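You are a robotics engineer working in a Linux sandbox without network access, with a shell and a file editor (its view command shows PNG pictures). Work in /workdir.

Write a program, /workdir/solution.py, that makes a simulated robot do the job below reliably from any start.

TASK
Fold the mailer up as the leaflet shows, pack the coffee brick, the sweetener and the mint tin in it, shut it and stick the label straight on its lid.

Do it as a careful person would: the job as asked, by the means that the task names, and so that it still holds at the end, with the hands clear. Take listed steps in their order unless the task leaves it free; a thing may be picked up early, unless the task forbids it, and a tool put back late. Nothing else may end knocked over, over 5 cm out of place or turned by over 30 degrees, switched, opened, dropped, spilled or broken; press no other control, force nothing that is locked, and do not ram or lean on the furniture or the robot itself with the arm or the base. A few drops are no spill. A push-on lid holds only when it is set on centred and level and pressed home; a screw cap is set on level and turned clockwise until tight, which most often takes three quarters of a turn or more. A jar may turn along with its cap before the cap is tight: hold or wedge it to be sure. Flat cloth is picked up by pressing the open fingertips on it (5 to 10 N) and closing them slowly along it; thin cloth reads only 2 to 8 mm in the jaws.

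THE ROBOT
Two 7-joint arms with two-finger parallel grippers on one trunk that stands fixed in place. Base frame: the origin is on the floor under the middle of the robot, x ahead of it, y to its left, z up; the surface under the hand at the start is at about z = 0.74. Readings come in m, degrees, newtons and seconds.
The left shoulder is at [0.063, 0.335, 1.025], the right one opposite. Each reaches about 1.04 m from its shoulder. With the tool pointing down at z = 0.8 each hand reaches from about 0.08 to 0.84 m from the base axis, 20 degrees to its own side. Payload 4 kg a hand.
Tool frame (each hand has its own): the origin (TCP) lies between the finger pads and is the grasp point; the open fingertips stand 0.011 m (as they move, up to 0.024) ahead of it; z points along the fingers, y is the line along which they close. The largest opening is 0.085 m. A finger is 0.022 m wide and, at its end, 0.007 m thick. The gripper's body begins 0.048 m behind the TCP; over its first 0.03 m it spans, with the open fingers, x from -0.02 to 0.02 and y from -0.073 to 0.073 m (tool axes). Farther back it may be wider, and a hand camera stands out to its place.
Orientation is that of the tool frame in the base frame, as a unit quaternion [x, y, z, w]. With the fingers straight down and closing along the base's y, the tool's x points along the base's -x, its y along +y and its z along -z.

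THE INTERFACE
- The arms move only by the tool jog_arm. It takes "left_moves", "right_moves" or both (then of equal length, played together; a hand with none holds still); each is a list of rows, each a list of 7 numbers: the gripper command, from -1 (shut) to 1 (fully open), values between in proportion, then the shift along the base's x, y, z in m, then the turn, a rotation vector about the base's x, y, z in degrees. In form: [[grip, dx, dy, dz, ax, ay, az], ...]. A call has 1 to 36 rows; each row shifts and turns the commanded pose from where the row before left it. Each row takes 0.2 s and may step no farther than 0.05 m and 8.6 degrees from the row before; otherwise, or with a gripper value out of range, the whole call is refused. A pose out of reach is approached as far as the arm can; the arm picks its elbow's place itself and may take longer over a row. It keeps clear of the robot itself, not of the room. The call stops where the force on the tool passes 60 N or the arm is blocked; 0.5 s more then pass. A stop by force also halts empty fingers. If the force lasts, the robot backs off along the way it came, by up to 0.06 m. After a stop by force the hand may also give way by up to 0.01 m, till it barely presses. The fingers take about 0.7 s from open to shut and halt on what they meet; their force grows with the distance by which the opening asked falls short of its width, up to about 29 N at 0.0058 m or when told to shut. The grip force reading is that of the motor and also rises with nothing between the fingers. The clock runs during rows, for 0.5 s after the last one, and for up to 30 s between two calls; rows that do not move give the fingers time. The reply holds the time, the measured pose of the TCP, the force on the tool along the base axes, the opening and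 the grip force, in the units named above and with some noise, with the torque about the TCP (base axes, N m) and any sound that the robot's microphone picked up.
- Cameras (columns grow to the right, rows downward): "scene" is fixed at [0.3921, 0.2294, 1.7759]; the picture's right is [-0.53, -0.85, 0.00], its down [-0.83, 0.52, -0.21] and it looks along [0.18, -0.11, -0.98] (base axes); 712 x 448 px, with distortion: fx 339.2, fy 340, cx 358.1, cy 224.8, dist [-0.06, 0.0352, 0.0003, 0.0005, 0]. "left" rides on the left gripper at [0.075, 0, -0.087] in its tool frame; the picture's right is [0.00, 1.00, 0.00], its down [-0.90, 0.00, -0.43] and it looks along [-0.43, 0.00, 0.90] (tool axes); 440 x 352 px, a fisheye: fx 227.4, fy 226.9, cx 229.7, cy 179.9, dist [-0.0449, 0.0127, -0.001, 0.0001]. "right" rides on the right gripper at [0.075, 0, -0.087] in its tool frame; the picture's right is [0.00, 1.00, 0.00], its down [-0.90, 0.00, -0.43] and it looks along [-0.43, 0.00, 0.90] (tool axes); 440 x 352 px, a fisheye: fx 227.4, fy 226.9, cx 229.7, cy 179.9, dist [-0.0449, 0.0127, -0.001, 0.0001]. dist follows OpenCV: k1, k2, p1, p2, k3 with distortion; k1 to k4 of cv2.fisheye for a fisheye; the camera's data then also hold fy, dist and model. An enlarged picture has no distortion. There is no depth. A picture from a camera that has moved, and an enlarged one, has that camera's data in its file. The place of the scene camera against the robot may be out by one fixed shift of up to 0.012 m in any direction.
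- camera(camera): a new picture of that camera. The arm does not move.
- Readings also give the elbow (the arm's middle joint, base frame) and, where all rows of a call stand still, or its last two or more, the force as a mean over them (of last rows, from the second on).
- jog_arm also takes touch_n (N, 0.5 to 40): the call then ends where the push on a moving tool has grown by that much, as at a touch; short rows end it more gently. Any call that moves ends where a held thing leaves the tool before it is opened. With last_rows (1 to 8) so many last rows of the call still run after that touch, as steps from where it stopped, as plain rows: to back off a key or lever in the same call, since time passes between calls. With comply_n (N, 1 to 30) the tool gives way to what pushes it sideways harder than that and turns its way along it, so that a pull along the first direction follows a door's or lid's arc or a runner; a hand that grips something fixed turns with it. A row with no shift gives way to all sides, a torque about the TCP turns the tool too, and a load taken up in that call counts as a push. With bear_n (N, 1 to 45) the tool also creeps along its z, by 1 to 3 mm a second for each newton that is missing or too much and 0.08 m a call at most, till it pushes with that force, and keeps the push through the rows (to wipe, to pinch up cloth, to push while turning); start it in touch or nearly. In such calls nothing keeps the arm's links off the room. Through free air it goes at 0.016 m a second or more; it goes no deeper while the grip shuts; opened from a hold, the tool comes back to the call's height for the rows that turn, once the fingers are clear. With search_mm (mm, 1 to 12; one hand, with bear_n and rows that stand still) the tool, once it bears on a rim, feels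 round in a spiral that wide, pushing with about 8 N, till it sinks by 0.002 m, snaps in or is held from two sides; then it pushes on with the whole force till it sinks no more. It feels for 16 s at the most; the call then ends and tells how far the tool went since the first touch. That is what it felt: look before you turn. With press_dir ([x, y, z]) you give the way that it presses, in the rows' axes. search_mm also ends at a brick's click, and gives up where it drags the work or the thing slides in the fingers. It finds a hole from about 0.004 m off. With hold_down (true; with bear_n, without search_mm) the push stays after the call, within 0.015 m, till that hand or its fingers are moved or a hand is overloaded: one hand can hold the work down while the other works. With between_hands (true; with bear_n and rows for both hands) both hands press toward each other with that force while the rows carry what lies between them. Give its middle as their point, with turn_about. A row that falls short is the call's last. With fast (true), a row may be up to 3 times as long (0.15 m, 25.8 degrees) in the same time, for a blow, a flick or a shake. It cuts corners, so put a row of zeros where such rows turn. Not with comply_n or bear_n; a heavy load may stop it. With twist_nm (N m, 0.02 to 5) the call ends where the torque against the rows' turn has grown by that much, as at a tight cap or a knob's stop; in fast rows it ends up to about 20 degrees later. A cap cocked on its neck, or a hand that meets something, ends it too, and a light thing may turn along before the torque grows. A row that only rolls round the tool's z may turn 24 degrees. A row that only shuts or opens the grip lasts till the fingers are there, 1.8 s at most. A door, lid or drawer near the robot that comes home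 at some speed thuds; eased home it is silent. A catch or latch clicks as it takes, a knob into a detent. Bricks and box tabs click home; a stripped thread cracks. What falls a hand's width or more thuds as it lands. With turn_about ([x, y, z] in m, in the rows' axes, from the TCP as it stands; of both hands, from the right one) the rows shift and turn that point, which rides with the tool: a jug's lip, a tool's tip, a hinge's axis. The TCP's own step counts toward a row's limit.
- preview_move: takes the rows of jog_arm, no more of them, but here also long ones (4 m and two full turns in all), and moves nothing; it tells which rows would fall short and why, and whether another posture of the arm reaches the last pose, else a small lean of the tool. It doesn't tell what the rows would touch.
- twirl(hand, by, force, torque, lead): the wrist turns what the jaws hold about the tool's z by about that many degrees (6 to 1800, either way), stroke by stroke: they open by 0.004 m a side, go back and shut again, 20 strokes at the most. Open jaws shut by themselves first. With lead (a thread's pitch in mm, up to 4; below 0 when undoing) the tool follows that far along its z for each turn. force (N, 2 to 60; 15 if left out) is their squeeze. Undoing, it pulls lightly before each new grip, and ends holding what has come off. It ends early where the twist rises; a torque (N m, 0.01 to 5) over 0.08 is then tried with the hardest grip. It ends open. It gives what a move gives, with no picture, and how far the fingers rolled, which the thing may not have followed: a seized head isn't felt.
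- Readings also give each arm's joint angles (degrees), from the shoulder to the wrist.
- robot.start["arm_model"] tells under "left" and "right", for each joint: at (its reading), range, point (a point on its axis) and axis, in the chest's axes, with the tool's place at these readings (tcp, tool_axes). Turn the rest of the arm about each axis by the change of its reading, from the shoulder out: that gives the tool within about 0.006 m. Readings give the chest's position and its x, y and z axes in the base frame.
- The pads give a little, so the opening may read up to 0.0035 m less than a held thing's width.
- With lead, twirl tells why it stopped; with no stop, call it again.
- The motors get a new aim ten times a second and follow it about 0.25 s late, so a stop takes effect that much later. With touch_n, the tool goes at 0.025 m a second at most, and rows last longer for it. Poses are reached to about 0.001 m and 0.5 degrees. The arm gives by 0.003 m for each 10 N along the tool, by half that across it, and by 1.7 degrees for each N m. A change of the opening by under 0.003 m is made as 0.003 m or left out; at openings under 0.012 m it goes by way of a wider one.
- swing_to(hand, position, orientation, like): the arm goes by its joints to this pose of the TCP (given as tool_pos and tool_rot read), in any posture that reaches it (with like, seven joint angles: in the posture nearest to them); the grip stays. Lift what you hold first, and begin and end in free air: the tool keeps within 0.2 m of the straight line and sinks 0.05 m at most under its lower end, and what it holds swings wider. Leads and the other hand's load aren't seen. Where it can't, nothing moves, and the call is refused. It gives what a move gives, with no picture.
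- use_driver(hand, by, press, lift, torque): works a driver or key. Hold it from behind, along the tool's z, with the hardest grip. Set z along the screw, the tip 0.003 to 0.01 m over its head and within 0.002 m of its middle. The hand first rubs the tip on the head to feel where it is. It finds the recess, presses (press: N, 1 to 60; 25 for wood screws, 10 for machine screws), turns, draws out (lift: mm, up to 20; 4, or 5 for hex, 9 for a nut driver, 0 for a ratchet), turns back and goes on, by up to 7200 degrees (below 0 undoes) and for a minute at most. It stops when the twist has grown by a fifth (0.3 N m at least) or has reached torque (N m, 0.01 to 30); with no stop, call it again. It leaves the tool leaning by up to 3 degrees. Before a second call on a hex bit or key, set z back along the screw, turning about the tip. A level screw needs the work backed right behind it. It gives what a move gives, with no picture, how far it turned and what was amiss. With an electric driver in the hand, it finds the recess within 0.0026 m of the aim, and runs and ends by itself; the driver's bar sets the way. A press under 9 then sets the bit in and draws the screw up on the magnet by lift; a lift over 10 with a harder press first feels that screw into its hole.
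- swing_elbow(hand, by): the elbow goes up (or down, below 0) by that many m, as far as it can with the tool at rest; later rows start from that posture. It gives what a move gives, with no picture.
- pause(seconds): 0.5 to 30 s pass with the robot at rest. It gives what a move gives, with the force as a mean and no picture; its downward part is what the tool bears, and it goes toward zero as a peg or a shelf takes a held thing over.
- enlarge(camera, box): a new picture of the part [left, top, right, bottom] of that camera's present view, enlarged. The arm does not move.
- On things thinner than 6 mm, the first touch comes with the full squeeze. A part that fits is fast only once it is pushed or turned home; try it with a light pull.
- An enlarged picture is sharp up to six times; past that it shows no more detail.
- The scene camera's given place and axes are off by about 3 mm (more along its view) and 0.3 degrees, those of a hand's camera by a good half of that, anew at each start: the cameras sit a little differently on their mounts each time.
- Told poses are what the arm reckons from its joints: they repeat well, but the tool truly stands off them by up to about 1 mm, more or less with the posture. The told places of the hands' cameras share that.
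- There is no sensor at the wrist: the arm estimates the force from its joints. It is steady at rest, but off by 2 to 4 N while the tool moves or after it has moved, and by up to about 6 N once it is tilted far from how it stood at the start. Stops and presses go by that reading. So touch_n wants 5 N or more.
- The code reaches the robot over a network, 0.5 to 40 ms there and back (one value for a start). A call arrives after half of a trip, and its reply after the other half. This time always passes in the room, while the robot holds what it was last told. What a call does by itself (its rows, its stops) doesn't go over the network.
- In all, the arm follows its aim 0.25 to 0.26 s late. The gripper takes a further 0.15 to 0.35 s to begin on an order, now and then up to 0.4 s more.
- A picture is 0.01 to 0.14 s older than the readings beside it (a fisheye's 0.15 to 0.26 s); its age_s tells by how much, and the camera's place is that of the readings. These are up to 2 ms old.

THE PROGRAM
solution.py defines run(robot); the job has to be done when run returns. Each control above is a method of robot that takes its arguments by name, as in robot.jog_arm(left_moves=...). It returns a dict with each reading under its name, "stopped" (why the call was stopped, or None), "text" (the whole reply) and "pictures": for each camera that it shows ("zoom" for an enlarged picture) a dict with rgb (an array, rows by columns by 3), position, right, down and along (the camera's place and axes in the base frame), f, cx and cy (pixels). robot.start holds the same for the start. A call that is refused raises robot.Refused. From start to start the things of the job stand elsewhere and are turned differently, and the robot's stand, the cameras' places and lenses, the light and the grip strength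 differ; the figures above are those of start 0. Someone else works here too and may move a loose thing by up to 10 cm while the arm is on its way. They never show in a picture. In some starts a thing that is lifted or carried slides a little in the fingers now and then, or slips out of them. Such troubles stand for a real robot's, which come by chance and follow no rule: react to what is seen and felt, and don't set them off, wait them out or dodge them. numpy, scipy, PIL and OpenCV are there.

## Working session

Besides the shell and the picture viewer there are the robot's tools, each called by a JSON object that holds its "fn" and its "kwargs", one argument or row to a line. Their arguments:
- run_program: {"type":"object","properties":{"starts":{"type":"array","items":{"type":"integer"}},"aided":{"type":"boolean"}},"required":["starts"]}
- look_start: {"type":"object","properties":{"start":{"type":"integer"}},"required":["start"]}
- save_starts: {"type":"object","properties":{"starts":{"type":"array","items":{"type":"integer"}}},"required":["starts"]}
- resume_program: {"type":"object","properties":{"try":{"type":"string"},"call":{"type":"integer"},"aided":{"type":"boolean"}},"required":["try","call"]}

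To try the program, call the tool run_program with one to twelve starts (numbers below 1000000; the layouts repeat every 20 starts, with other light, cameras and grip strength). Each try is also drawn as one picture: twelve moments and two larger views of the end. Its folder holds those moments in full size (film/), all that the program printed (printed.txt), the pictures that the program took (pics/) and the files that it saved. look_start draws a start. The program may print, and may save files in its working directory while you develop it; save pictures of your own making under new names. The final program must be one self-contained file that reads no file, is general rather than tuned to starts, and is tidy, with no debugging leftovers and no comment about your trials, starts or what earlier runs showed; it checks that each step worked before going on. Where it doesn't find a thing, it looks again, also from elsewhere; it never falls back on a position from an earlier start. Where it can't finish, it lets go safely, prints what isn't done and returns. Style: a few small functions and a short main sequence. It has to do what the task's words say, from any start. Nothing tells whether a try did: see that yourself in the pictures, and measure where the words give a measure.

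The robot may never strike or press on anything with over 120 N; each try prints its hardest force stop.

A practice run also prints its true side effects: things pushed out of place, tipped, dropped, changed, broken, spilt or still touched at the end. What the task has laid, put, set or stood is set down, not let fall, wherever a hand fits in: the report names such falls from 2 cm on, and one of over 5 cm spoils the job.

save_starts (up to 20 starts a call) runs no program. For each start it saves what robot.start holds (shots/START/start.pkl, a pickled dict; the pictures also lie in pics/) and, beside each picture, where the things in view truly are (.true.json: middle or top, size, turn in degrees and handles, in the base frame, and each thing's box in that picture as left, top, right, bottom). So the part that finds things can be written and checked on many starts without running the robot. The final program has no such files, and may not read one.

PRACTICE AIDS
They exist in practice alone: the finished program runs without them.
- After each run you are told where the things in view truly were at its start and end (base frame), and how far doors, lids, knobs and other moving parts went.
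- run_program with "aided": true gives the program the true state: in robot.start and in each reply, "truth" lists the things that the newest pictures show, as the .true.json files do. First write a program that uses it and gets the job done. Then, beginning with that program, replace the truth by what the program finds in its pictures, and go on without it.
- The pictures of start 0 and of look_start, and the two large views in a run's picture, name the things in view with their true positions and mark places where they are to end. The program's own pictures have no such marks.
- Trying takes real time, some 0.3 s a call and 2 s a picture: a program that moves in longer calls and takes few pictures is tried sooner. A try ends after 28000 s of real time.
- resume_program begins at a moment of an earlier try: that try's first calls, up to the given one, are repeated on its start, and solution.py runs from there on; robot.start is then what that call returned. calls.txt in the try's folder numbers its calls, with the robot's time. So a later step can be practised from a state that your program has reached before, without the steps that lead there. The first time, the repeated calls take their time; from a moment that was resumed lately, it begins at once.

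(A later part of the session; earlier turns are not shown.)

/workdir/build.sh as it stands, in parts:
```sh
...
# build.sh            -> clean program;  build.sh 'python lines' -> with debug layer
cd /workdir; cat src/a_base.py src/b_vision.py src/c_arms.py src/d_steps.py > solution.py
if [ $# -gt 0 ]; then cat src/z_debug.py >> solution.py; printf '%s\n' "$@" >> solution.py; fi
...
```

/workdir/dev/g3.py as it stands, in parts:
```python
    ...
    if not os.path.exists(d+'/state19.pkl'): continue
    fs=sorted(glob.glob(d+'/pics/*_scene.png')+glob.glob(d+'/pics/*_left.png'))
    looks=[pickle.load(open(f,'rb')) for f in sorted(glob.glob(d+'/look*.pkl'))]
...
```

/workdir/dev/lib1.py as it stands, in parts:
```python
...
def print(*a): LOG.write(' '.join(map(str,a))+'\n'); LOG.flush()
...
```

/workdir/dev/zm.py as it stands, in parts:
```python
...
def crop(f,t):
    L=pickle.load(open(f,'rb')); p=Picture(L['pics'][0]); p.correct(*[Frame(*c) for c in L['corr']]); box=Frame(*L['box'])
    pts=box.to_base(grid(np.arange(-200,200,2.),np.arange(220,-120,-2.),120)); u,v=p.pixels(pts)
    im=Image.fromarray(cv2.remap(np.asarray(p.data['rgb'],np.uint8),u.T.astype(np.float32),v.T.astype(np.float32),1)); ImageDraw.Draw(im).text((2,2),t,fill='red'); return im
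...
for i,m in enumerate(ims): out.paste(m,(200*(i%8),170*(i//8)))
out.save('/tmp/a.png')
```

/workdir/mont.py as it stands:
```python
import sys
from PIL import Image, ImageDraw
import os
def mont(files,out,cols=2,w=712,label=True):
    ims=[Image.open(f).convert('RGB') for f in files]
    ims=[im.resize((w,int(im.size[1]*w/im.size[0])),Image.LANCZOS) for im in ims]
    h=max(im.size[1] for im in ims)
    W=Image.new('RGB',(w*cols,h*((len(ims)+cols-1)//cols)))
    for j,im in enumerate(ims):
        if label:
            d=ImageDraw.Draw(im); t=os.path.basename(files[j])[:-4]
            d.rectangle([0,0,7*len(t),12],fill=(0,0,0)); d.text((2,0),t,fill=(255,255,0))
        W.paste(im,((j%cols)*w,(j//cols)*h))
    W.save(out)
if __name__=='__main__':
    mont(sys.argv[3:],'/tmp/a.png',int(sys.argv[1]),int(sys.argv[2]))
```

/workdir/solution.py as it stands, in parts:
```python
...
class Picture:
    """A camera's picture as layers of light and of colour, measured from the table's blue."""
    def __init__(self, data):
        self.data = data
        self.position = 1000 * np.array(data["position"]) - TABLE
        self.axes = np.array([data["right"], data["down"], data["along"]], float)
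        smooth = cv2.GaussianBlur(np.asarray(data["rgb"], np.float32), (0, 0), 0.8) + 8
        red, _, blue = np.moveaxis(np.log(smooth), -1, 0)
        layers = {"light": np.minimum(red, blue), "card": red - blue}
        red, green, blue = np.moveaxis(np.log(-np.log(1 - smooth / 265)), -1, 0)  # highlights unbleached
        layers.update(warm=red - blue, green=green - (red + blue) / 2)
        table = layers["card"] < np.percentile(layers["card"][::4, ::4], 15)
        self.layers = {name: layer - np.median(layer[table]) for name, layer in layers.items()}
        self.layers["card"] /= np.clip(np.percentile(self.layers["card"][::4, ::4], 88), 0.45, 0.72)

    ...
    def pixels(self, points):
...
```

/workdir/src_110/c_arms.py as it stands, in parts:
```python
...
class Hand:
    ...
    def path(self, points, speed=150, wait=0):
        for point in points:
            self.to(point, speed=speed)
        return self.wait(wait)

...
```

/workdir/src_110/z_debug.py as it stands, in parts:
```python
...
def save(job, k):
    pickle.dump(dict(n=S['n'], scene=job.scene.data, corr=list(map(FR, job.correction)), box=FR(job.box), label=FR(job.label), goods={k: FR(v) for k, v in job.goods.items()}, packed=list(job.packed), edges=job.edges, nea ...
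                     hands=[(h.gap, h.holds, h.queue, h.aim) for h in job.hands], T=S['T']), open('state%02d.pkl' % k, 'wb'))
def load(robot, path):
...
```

```bash
cd /workdir && cat runs/111_*/printed.txt | wc -c && cmp solution.py runs/111_start142/solution.py && export OMP_NUM_THREADS=1 && cat > /tmp/e.py <<'E'
import glob,json,numpy as np
from PIL import Image, ImageDraw
exec(open('solution.py').read())
def P(f):
    d=json.load(open(f[:-4]+'.json')); d['rgb']=np.array(Image.open(f).convert('RGB')); return Picture(d)
W=Image.new('RGB',(6*290,4*290))
for i,d in enumerate(sorted(glob.glob('runs/111_*'))):
    # last zoom, and the left camera's view down into the box before the flap is folded
    z=sorted(glob.glob(d+'/pics/*_zoom.png'))[-1]; p=P(z)
    u,v=p.pixels(np.array([510.,30,50])); r=p.data['f']*135/np.linalg.norm(p.position-(510,30,50))
    a=Image.open(z).convert('RGB').crop((u-r,v-r,u+r,v+r)).resize((290,290),Image.LANCZOS)
    best=None
    for f in sorted(glob.glob(d+'/pics/*_left.png')):
        j=json.load(open(f[:-4]+'.json'))
        if np.linalg.norm(np.subtract(j['position'],(0.51,0.335,1.14)))<0.02: best=best or f
    p=P(best); u,v=p.pixels(np.array([510.,30,40]))
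    b=Image.open(best).convert('RGB').crop((u-60,v-60,u+60,v+60)).resize((290,290),Image.LANCZOS)
    ImageDraw.Draw(b).text((3,3),d[-3:],fill=(255,255,0))
    W.paste(b,((i%3)*580,(i//3)*290)); W.paste(a,((i%3)*580+290,(i//3)*290))
W.save('/tmp/a.png')
E
python3 /tmp/e.py; for d in runs/111_*; do echo -n "$d "; wc -l < $d/calls.txt; done
```

```text
0
runs/111_start142 310
runs/111_start146 368
runs/111_start147 315
runs/111_start148 318
runs/111_start149 381
runs/111_start150 317
runs/111_start151 339
runs/111_start153 315
runs/111_start156 310
runs/111_start159 314
runs/111_start163 312
runs/111_start165 324
```

View /tmp/a.png

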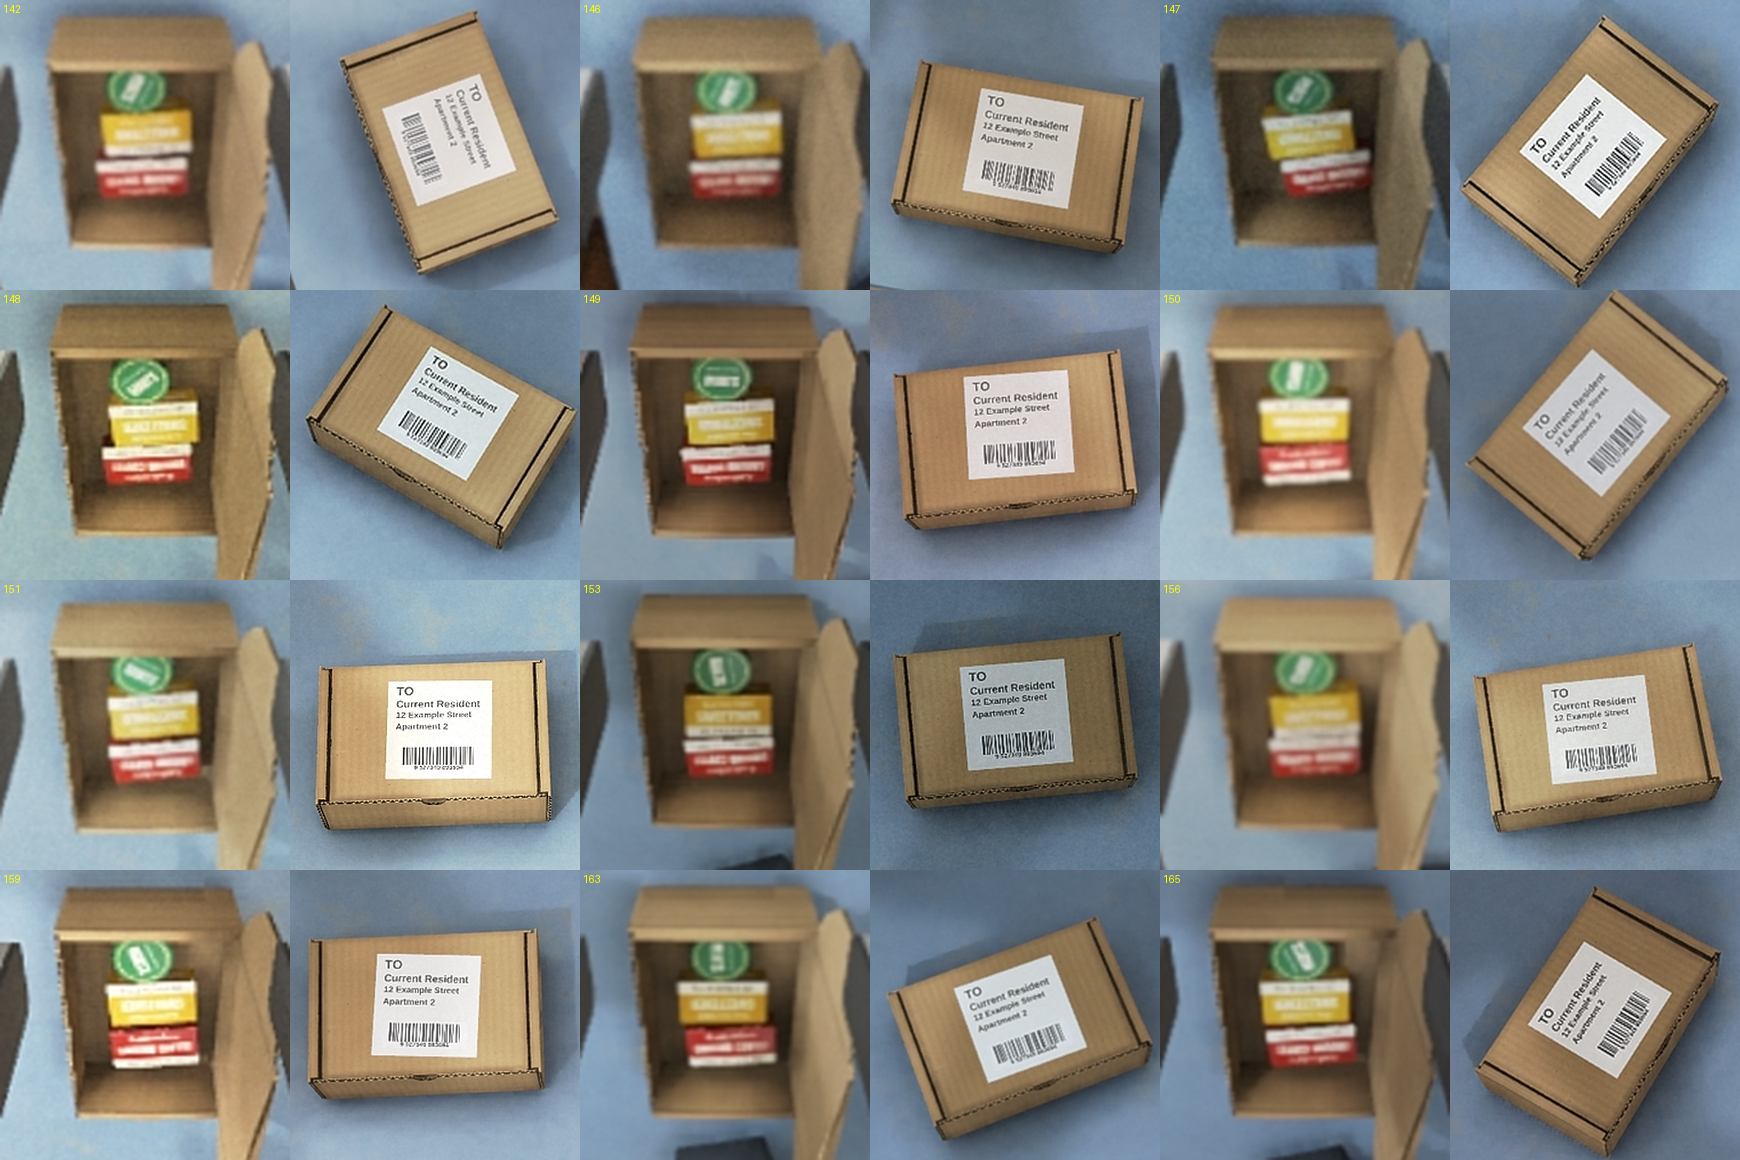

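```bash
cd /workdir && for d in runs/111_*; do echo -n "${d: -3} swings: "; awk '$4=="swing_to"{printf "%s(%ds) ",$1,$2}' $d/calls.txt; echo -n " scenes: "; ls $d/pics | grep scene.png | cut -c1-3 | tr '\n' ' '; echo; done
```

```text
142 swings: 290(572s) 298(583s)  scenes: 000 003 100 153 210 233 256 
146 swings: 129(283s) 178(411s) 192(440s) 194(443s) 291(600s) 293(605s) 346(710s) 355(721s)  scenes: 000 003 100 153 218 238 261 284 
147 swings: 124(271s) 126(283s) 295(595s) 303(607s)  scenes: 000 003 092 144 160 216 238 262 
148 swings: 130(284s) 297(608s) 305(624s)  scenes: 000 003 100 156 217 240 264 
149 swings: 25(53s) 27(58s) 153(328s) 225(493s) 227(496s) 360(708s) 368(720s)  scenes: 000 003 124 179 239 281 305 328 
150 swings: 131(291s) 296(596s) 304(608s)  scenes: 000 003 103 155 216 239 261 
151 swings: 124(277s) 172(407s) 293(611s) 295(616s) 318(649s) 327(664s)  scenes: 000 003 095 148 212 236 260 
153 swings: 98(217s) 176(415s) 295(605s) 303(617s)  scenes: 000 003 097 156 215 237 260 
156 swings: 290(589s) 298(600s)  scenes: 000 003 098 152 209 232 255 
159 swings: 128(291s) 294(604s) 302(617s)  scenes: 000 003 100 152 213 236 259 
163 swings: 172(399s) 291(595s) 299(607s)  scenes: 000 003 096 149 209 231 254 
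165 swings: 129(284s) 177(410s) 221(490s) 303(625s) 311(638s)  scenes: 000 003 101 154 218 241 269 
```

```bash
cd /workdir && python3 - <<'E'
import glob,sys
sys.path.insert(0,'.')
from mont import mont
def before(s,call,cam,k=1):
    d='runs/111_start%d'%s
    n=sum(1 for l in open(d+'/calls.txt') if int(l.split()[0])<call and l.split()[3] in('camera','enlarge'))
    f=sorted(glob.glob(d+'/pics/*.png'))[3:]
    return [x for x in f[:n] if cam in x.split('/')[-1]][-k]
fs=[before(146,192,'zoom'),before(146,205,'zoom'),before(146,291,'zoom'),before(146,291,'left'),
    before(149,25,'zoom',2),before(149,25,'zoom'),before(149,225,'left',2),before(149,225,'left'),
    before(149,225,'zoom'),before(149,240,'left'),before(151,293,'zoom'),before(151,293,'left')]
print(fs); mont(fs,'/tmp/a.png',4,430)
E
sed -n '208,228p' runs/111_start149/calls.txt | tr '\n' ';'; sed -n '180,194p' runs/111_start146/calls.txt | tr '\n' ';'
```

```text
['runs/111_start146/pics/215_zoom.png', 'runs/111_start146/pics/235_zoom.png', 'runs/111_start146/pics/320_zoom.png', 'runs/111_start146/pics/321_left.png', 'runs/111_start149/pics/009_zoom.png', 'runs/111_start149/pics/019_zoom.png', 'runs/111_start149/pics/246_left.png', 'runs/111_start149/pics/256_left.png', 'runs/111_start149/pics/255_zoom.png', 'runs/111_start149/pics/275_left.png', 'runs/111_start151/pics/328_zoom.png', 'runs/111_start151/pics/329_left.png']
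208 459.7 s jog_arm;209 465.6 s jog_arm;210 465.9 s enlarge;211 465.9 s camera;212 465.9 s camera;213 469.3 s jog_arm;214 470.4 s jog_arm;215 471.9 s jog_arm;216 474.2 s jog_arm;217 481.7 s jog_arm;218 482.8 s swing_elbow;219 483.0 s enlarge;220 483.1 s camera;221 483.1 s camera;222 486.1 s jog_arm;223 486.8 s jog_arm;224 489.7 s jog_arm;225 493.3 s swing_to;226 494.2 s jog_arm;227 496.5 s swing_to;228 496.8 s enlarge;180 413.7 s enlarge;181 413.8 s camera;182 413.8 s camera;183 413.9 s camera;184 413.9 s camera;185 419.8 s jog_arm;186 421.9 s swing_elbow;187 422.2 s camera;188 430.3 s jog_arm;189 433.5 s jog_arm;190 434.2 s jog_arm;191 437.9 s jog_arm;192 440.0 s swing_to;193 441.0 s jog_arm;194 443.5 s swing_to;
```

View /tmp/a.png

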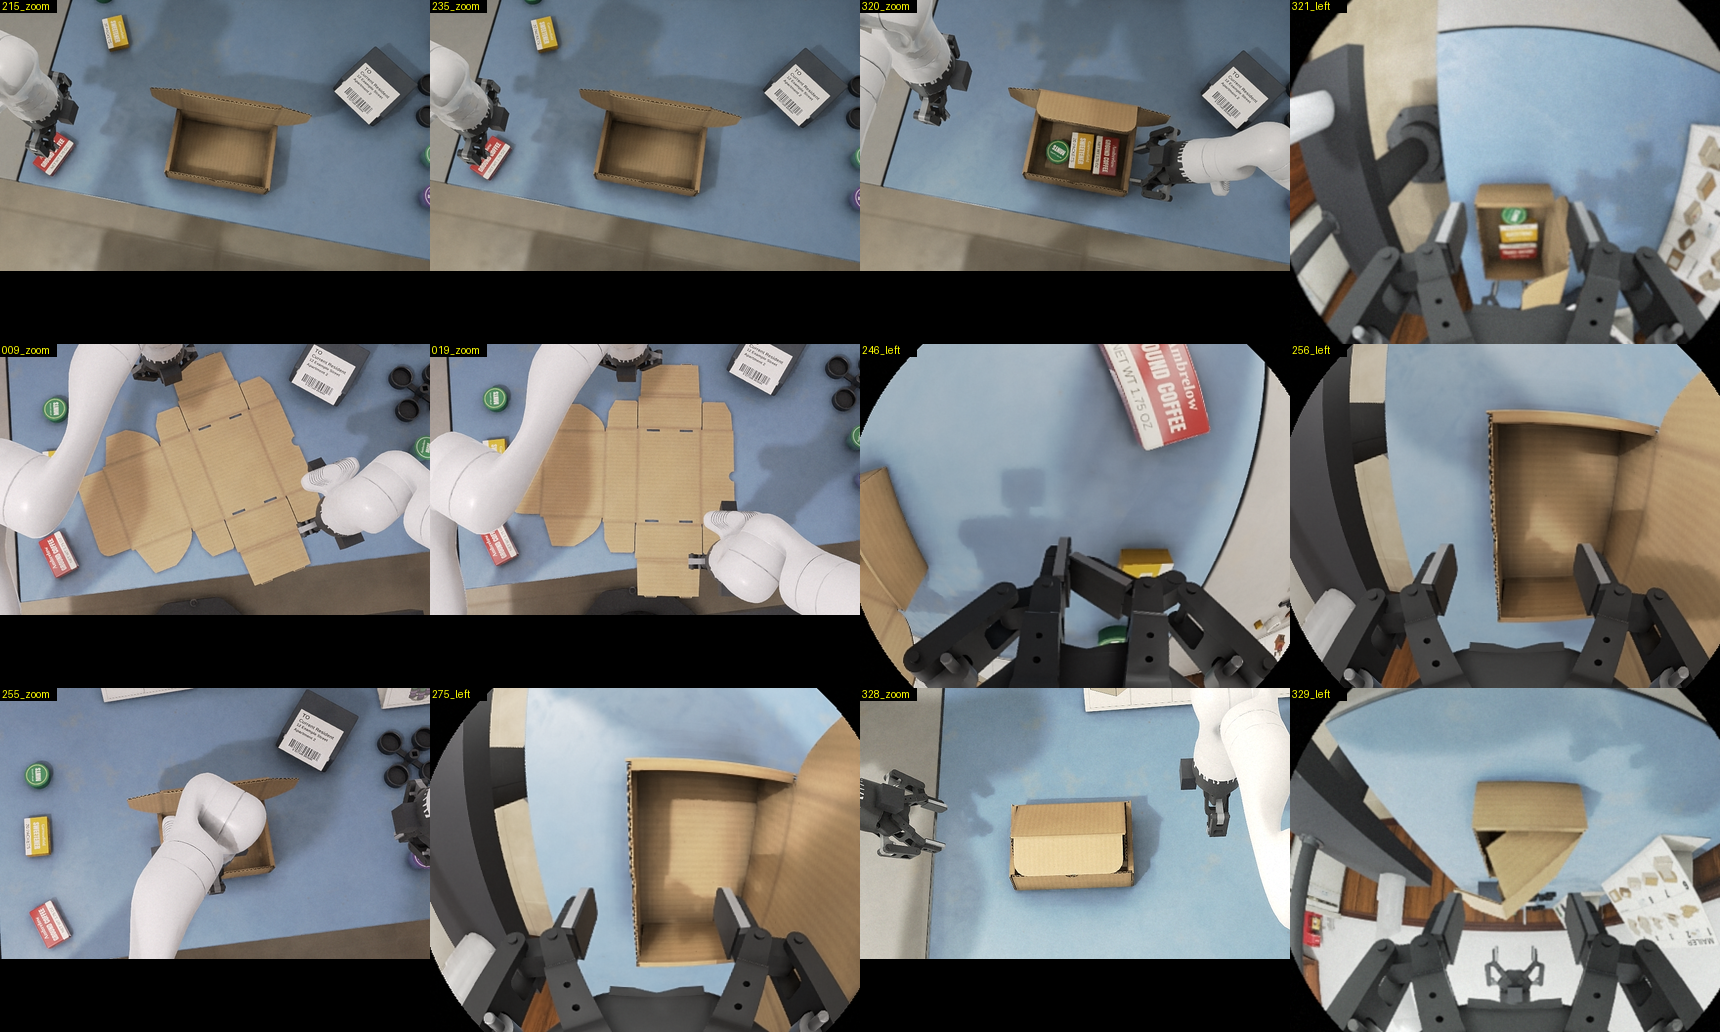

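```bash
cd /workdir && for d in runs/09[89]_* runs/104_*; do awk -v d=${d: -3} '/^==/{if(s=="roll_inner_wall")printf "%s%s:%d ",d,substr(h,1,1),c; s=$3;h=$4;c=0} /heard/&&s=="roll_inner_wall"{c+=gsub(/click/,"click")}' $d/log.txt; done; echo; grep -h heard runs/104_start122/log.txt | head -5 | cut -c1-160; python3 - <<'E'
for d in ('111_start153','111_start142','110_start140','110_start141','111_start163'):
    L=[l.split() for l in open('runs/%s/calls.txt'%d)]
    print(d,' '.join('%s:%s%.0f'%(l[0],l[3][0] if l[3]!='swing_to' else 'S',float(l[1])-float(p[1])) for p,l in zip(L,L[1:]) if 118<=int(l[0])<=134 or 164<=int(l[0])<=182))
E
cat dev/fin.py | head -30; ls notes* NOTES* 2>/dev/null
```

```text
100r:2 100l:2 101r:2 101l:2 102r:2 102l:2 103r:2 103l:2 105r:2 105l:2 106r:2 106l:2 107r:2 107l:2 108r:2 108l:2 109r:2 109l:2 110r:2 110l:2 111r:2 111l:0 111l:2 112r:2 112l:2 113r:2 113l:0 113l:2 114r:2 114l:2 115r:2 115l:2 116r:2 116l:2 117r:2 117l:2 118r:2 118l:2 119r:2 119l:2 120r:2 120l:2 121r:2 121l:2 124r:2 124l:2 129r:2 129l:2 113r:2 113l:2 122r:2 122l:2 123r:2 123l:2 126r:2 126l:2 127r:2 127l:2 128r:2 128l:2 130r:2 130l:2 131r:2 131l:2 132r:2 132l:2 133r:2 133l:2 134r:2 134l:2 
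   TEXT #123 heard: click, click
   TEXT #168 heard: click, click
111_start153 118:j5 119:j4 120:e0 121:c0 122:c0 123:j10 124:j5 125:j2 126:j3 127:j1 128:c0 129:j7 130:s2 131:e0 132:c0 133:c0 134:j3 164:j4 165:e0 166:c0 167:c0 168:j9 169:j5 170:j2 171:j3 172:j3 173:j2 174:j5 175:j2 176:S14 177:j2 178:e0 179:c0 180:c0 181:c0 182:c0
111_start142 118:j9 119:j5 120:j3 121:j3 122:j3 123:j2 124:c0 125:j6 126:s2 127:e0 128:c0 129:c0 130:j3 131:j5 132:j2 133:e0 134:c0 164:j9 165:j5 166:j2 167:j3 168:j3 169:j2 170:j5 171:s2 172:e0 173:c0 174:c0 175:c0 176:c0 177:j6 178:s1 179:c0 180:j4 181:j4 182:e0
110_start140 118:e0 119:c0 120:c0 121:j9 122:j4 123:j3 124:j3 125:j1 126:c0 127:j8 128:s1 129:j2 130:S12 131:j3 132:e0 133:c0 134:c0 164:j3 165:j5 166:j4 167:e0 168:c0 169:c0 170:j9 171:j4 172:j3 173:j3 174:j3 175:j2 176:j5 177:s1 178:j2 179:S13 180:j2 181:e0 182:c0
110_start141 118:c0 119:j9 120:j3 121:j3 122:j2 123:j3 124:j3 125:j2 126:c0 127:j6 128:j4 129:s2 130:j3 131:S14 132:j3 133:e0 134:c0 164:j9 165:j5 166:j2 167:j3 168:j1 169:j5 170:j1 171:S14 172:j2 173:e0 174:c0 175:c0 176:c0 177:c0 178:j8 179:s2 180:c0 181:j4 182:j2
111_start163 118:j9 119:j6 120:j3 121:j3 122:j2 123:c0 124:j7 125:s2 126:e0 127:c0 128:c0 129:j4 130:j4 131:j2 132:e0 133:c0 134:c0 164:j9 165:j5 166:j2 167:j3 168:j1 169:j5 170:s2 171:j1 172:S14 173:j1 174:e0 175:c0 176:c0 177:c0 178:c0 179:j4 180:c0 181:j4 182:j4
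import sys,glob,pickle,numpy as np
exec(''.join(open('/workdir/src/'+n).read() for n in ('a_base.py','b_vision.py')))
for d in sorted(sum([glob.glob(f'/workdir/runs/{a}_start*') for a in sys.argv[1:]],[])):
    if 'END' not in open(d+'/log.txt').read(): continue
    L=pickle.load(open(sorted(glob.glob(d+'/look*.pkl'))[-1],'rb')); P=[Picture(x) for x in L['pics']]; P[0].correct(*[Frame(*c) for c in L['corr']])
    box=Frame(*L['box']); lab,q=fit_edges(P,'light',outline(LABEL_EDGES,low=71.3,high=71.3),box)
    print(d[-12:],np.round(box.from_base(lab.origin)[:2],1),'%.1f'%(lab.yaw-box.yaw),'%.2f'%q)
```

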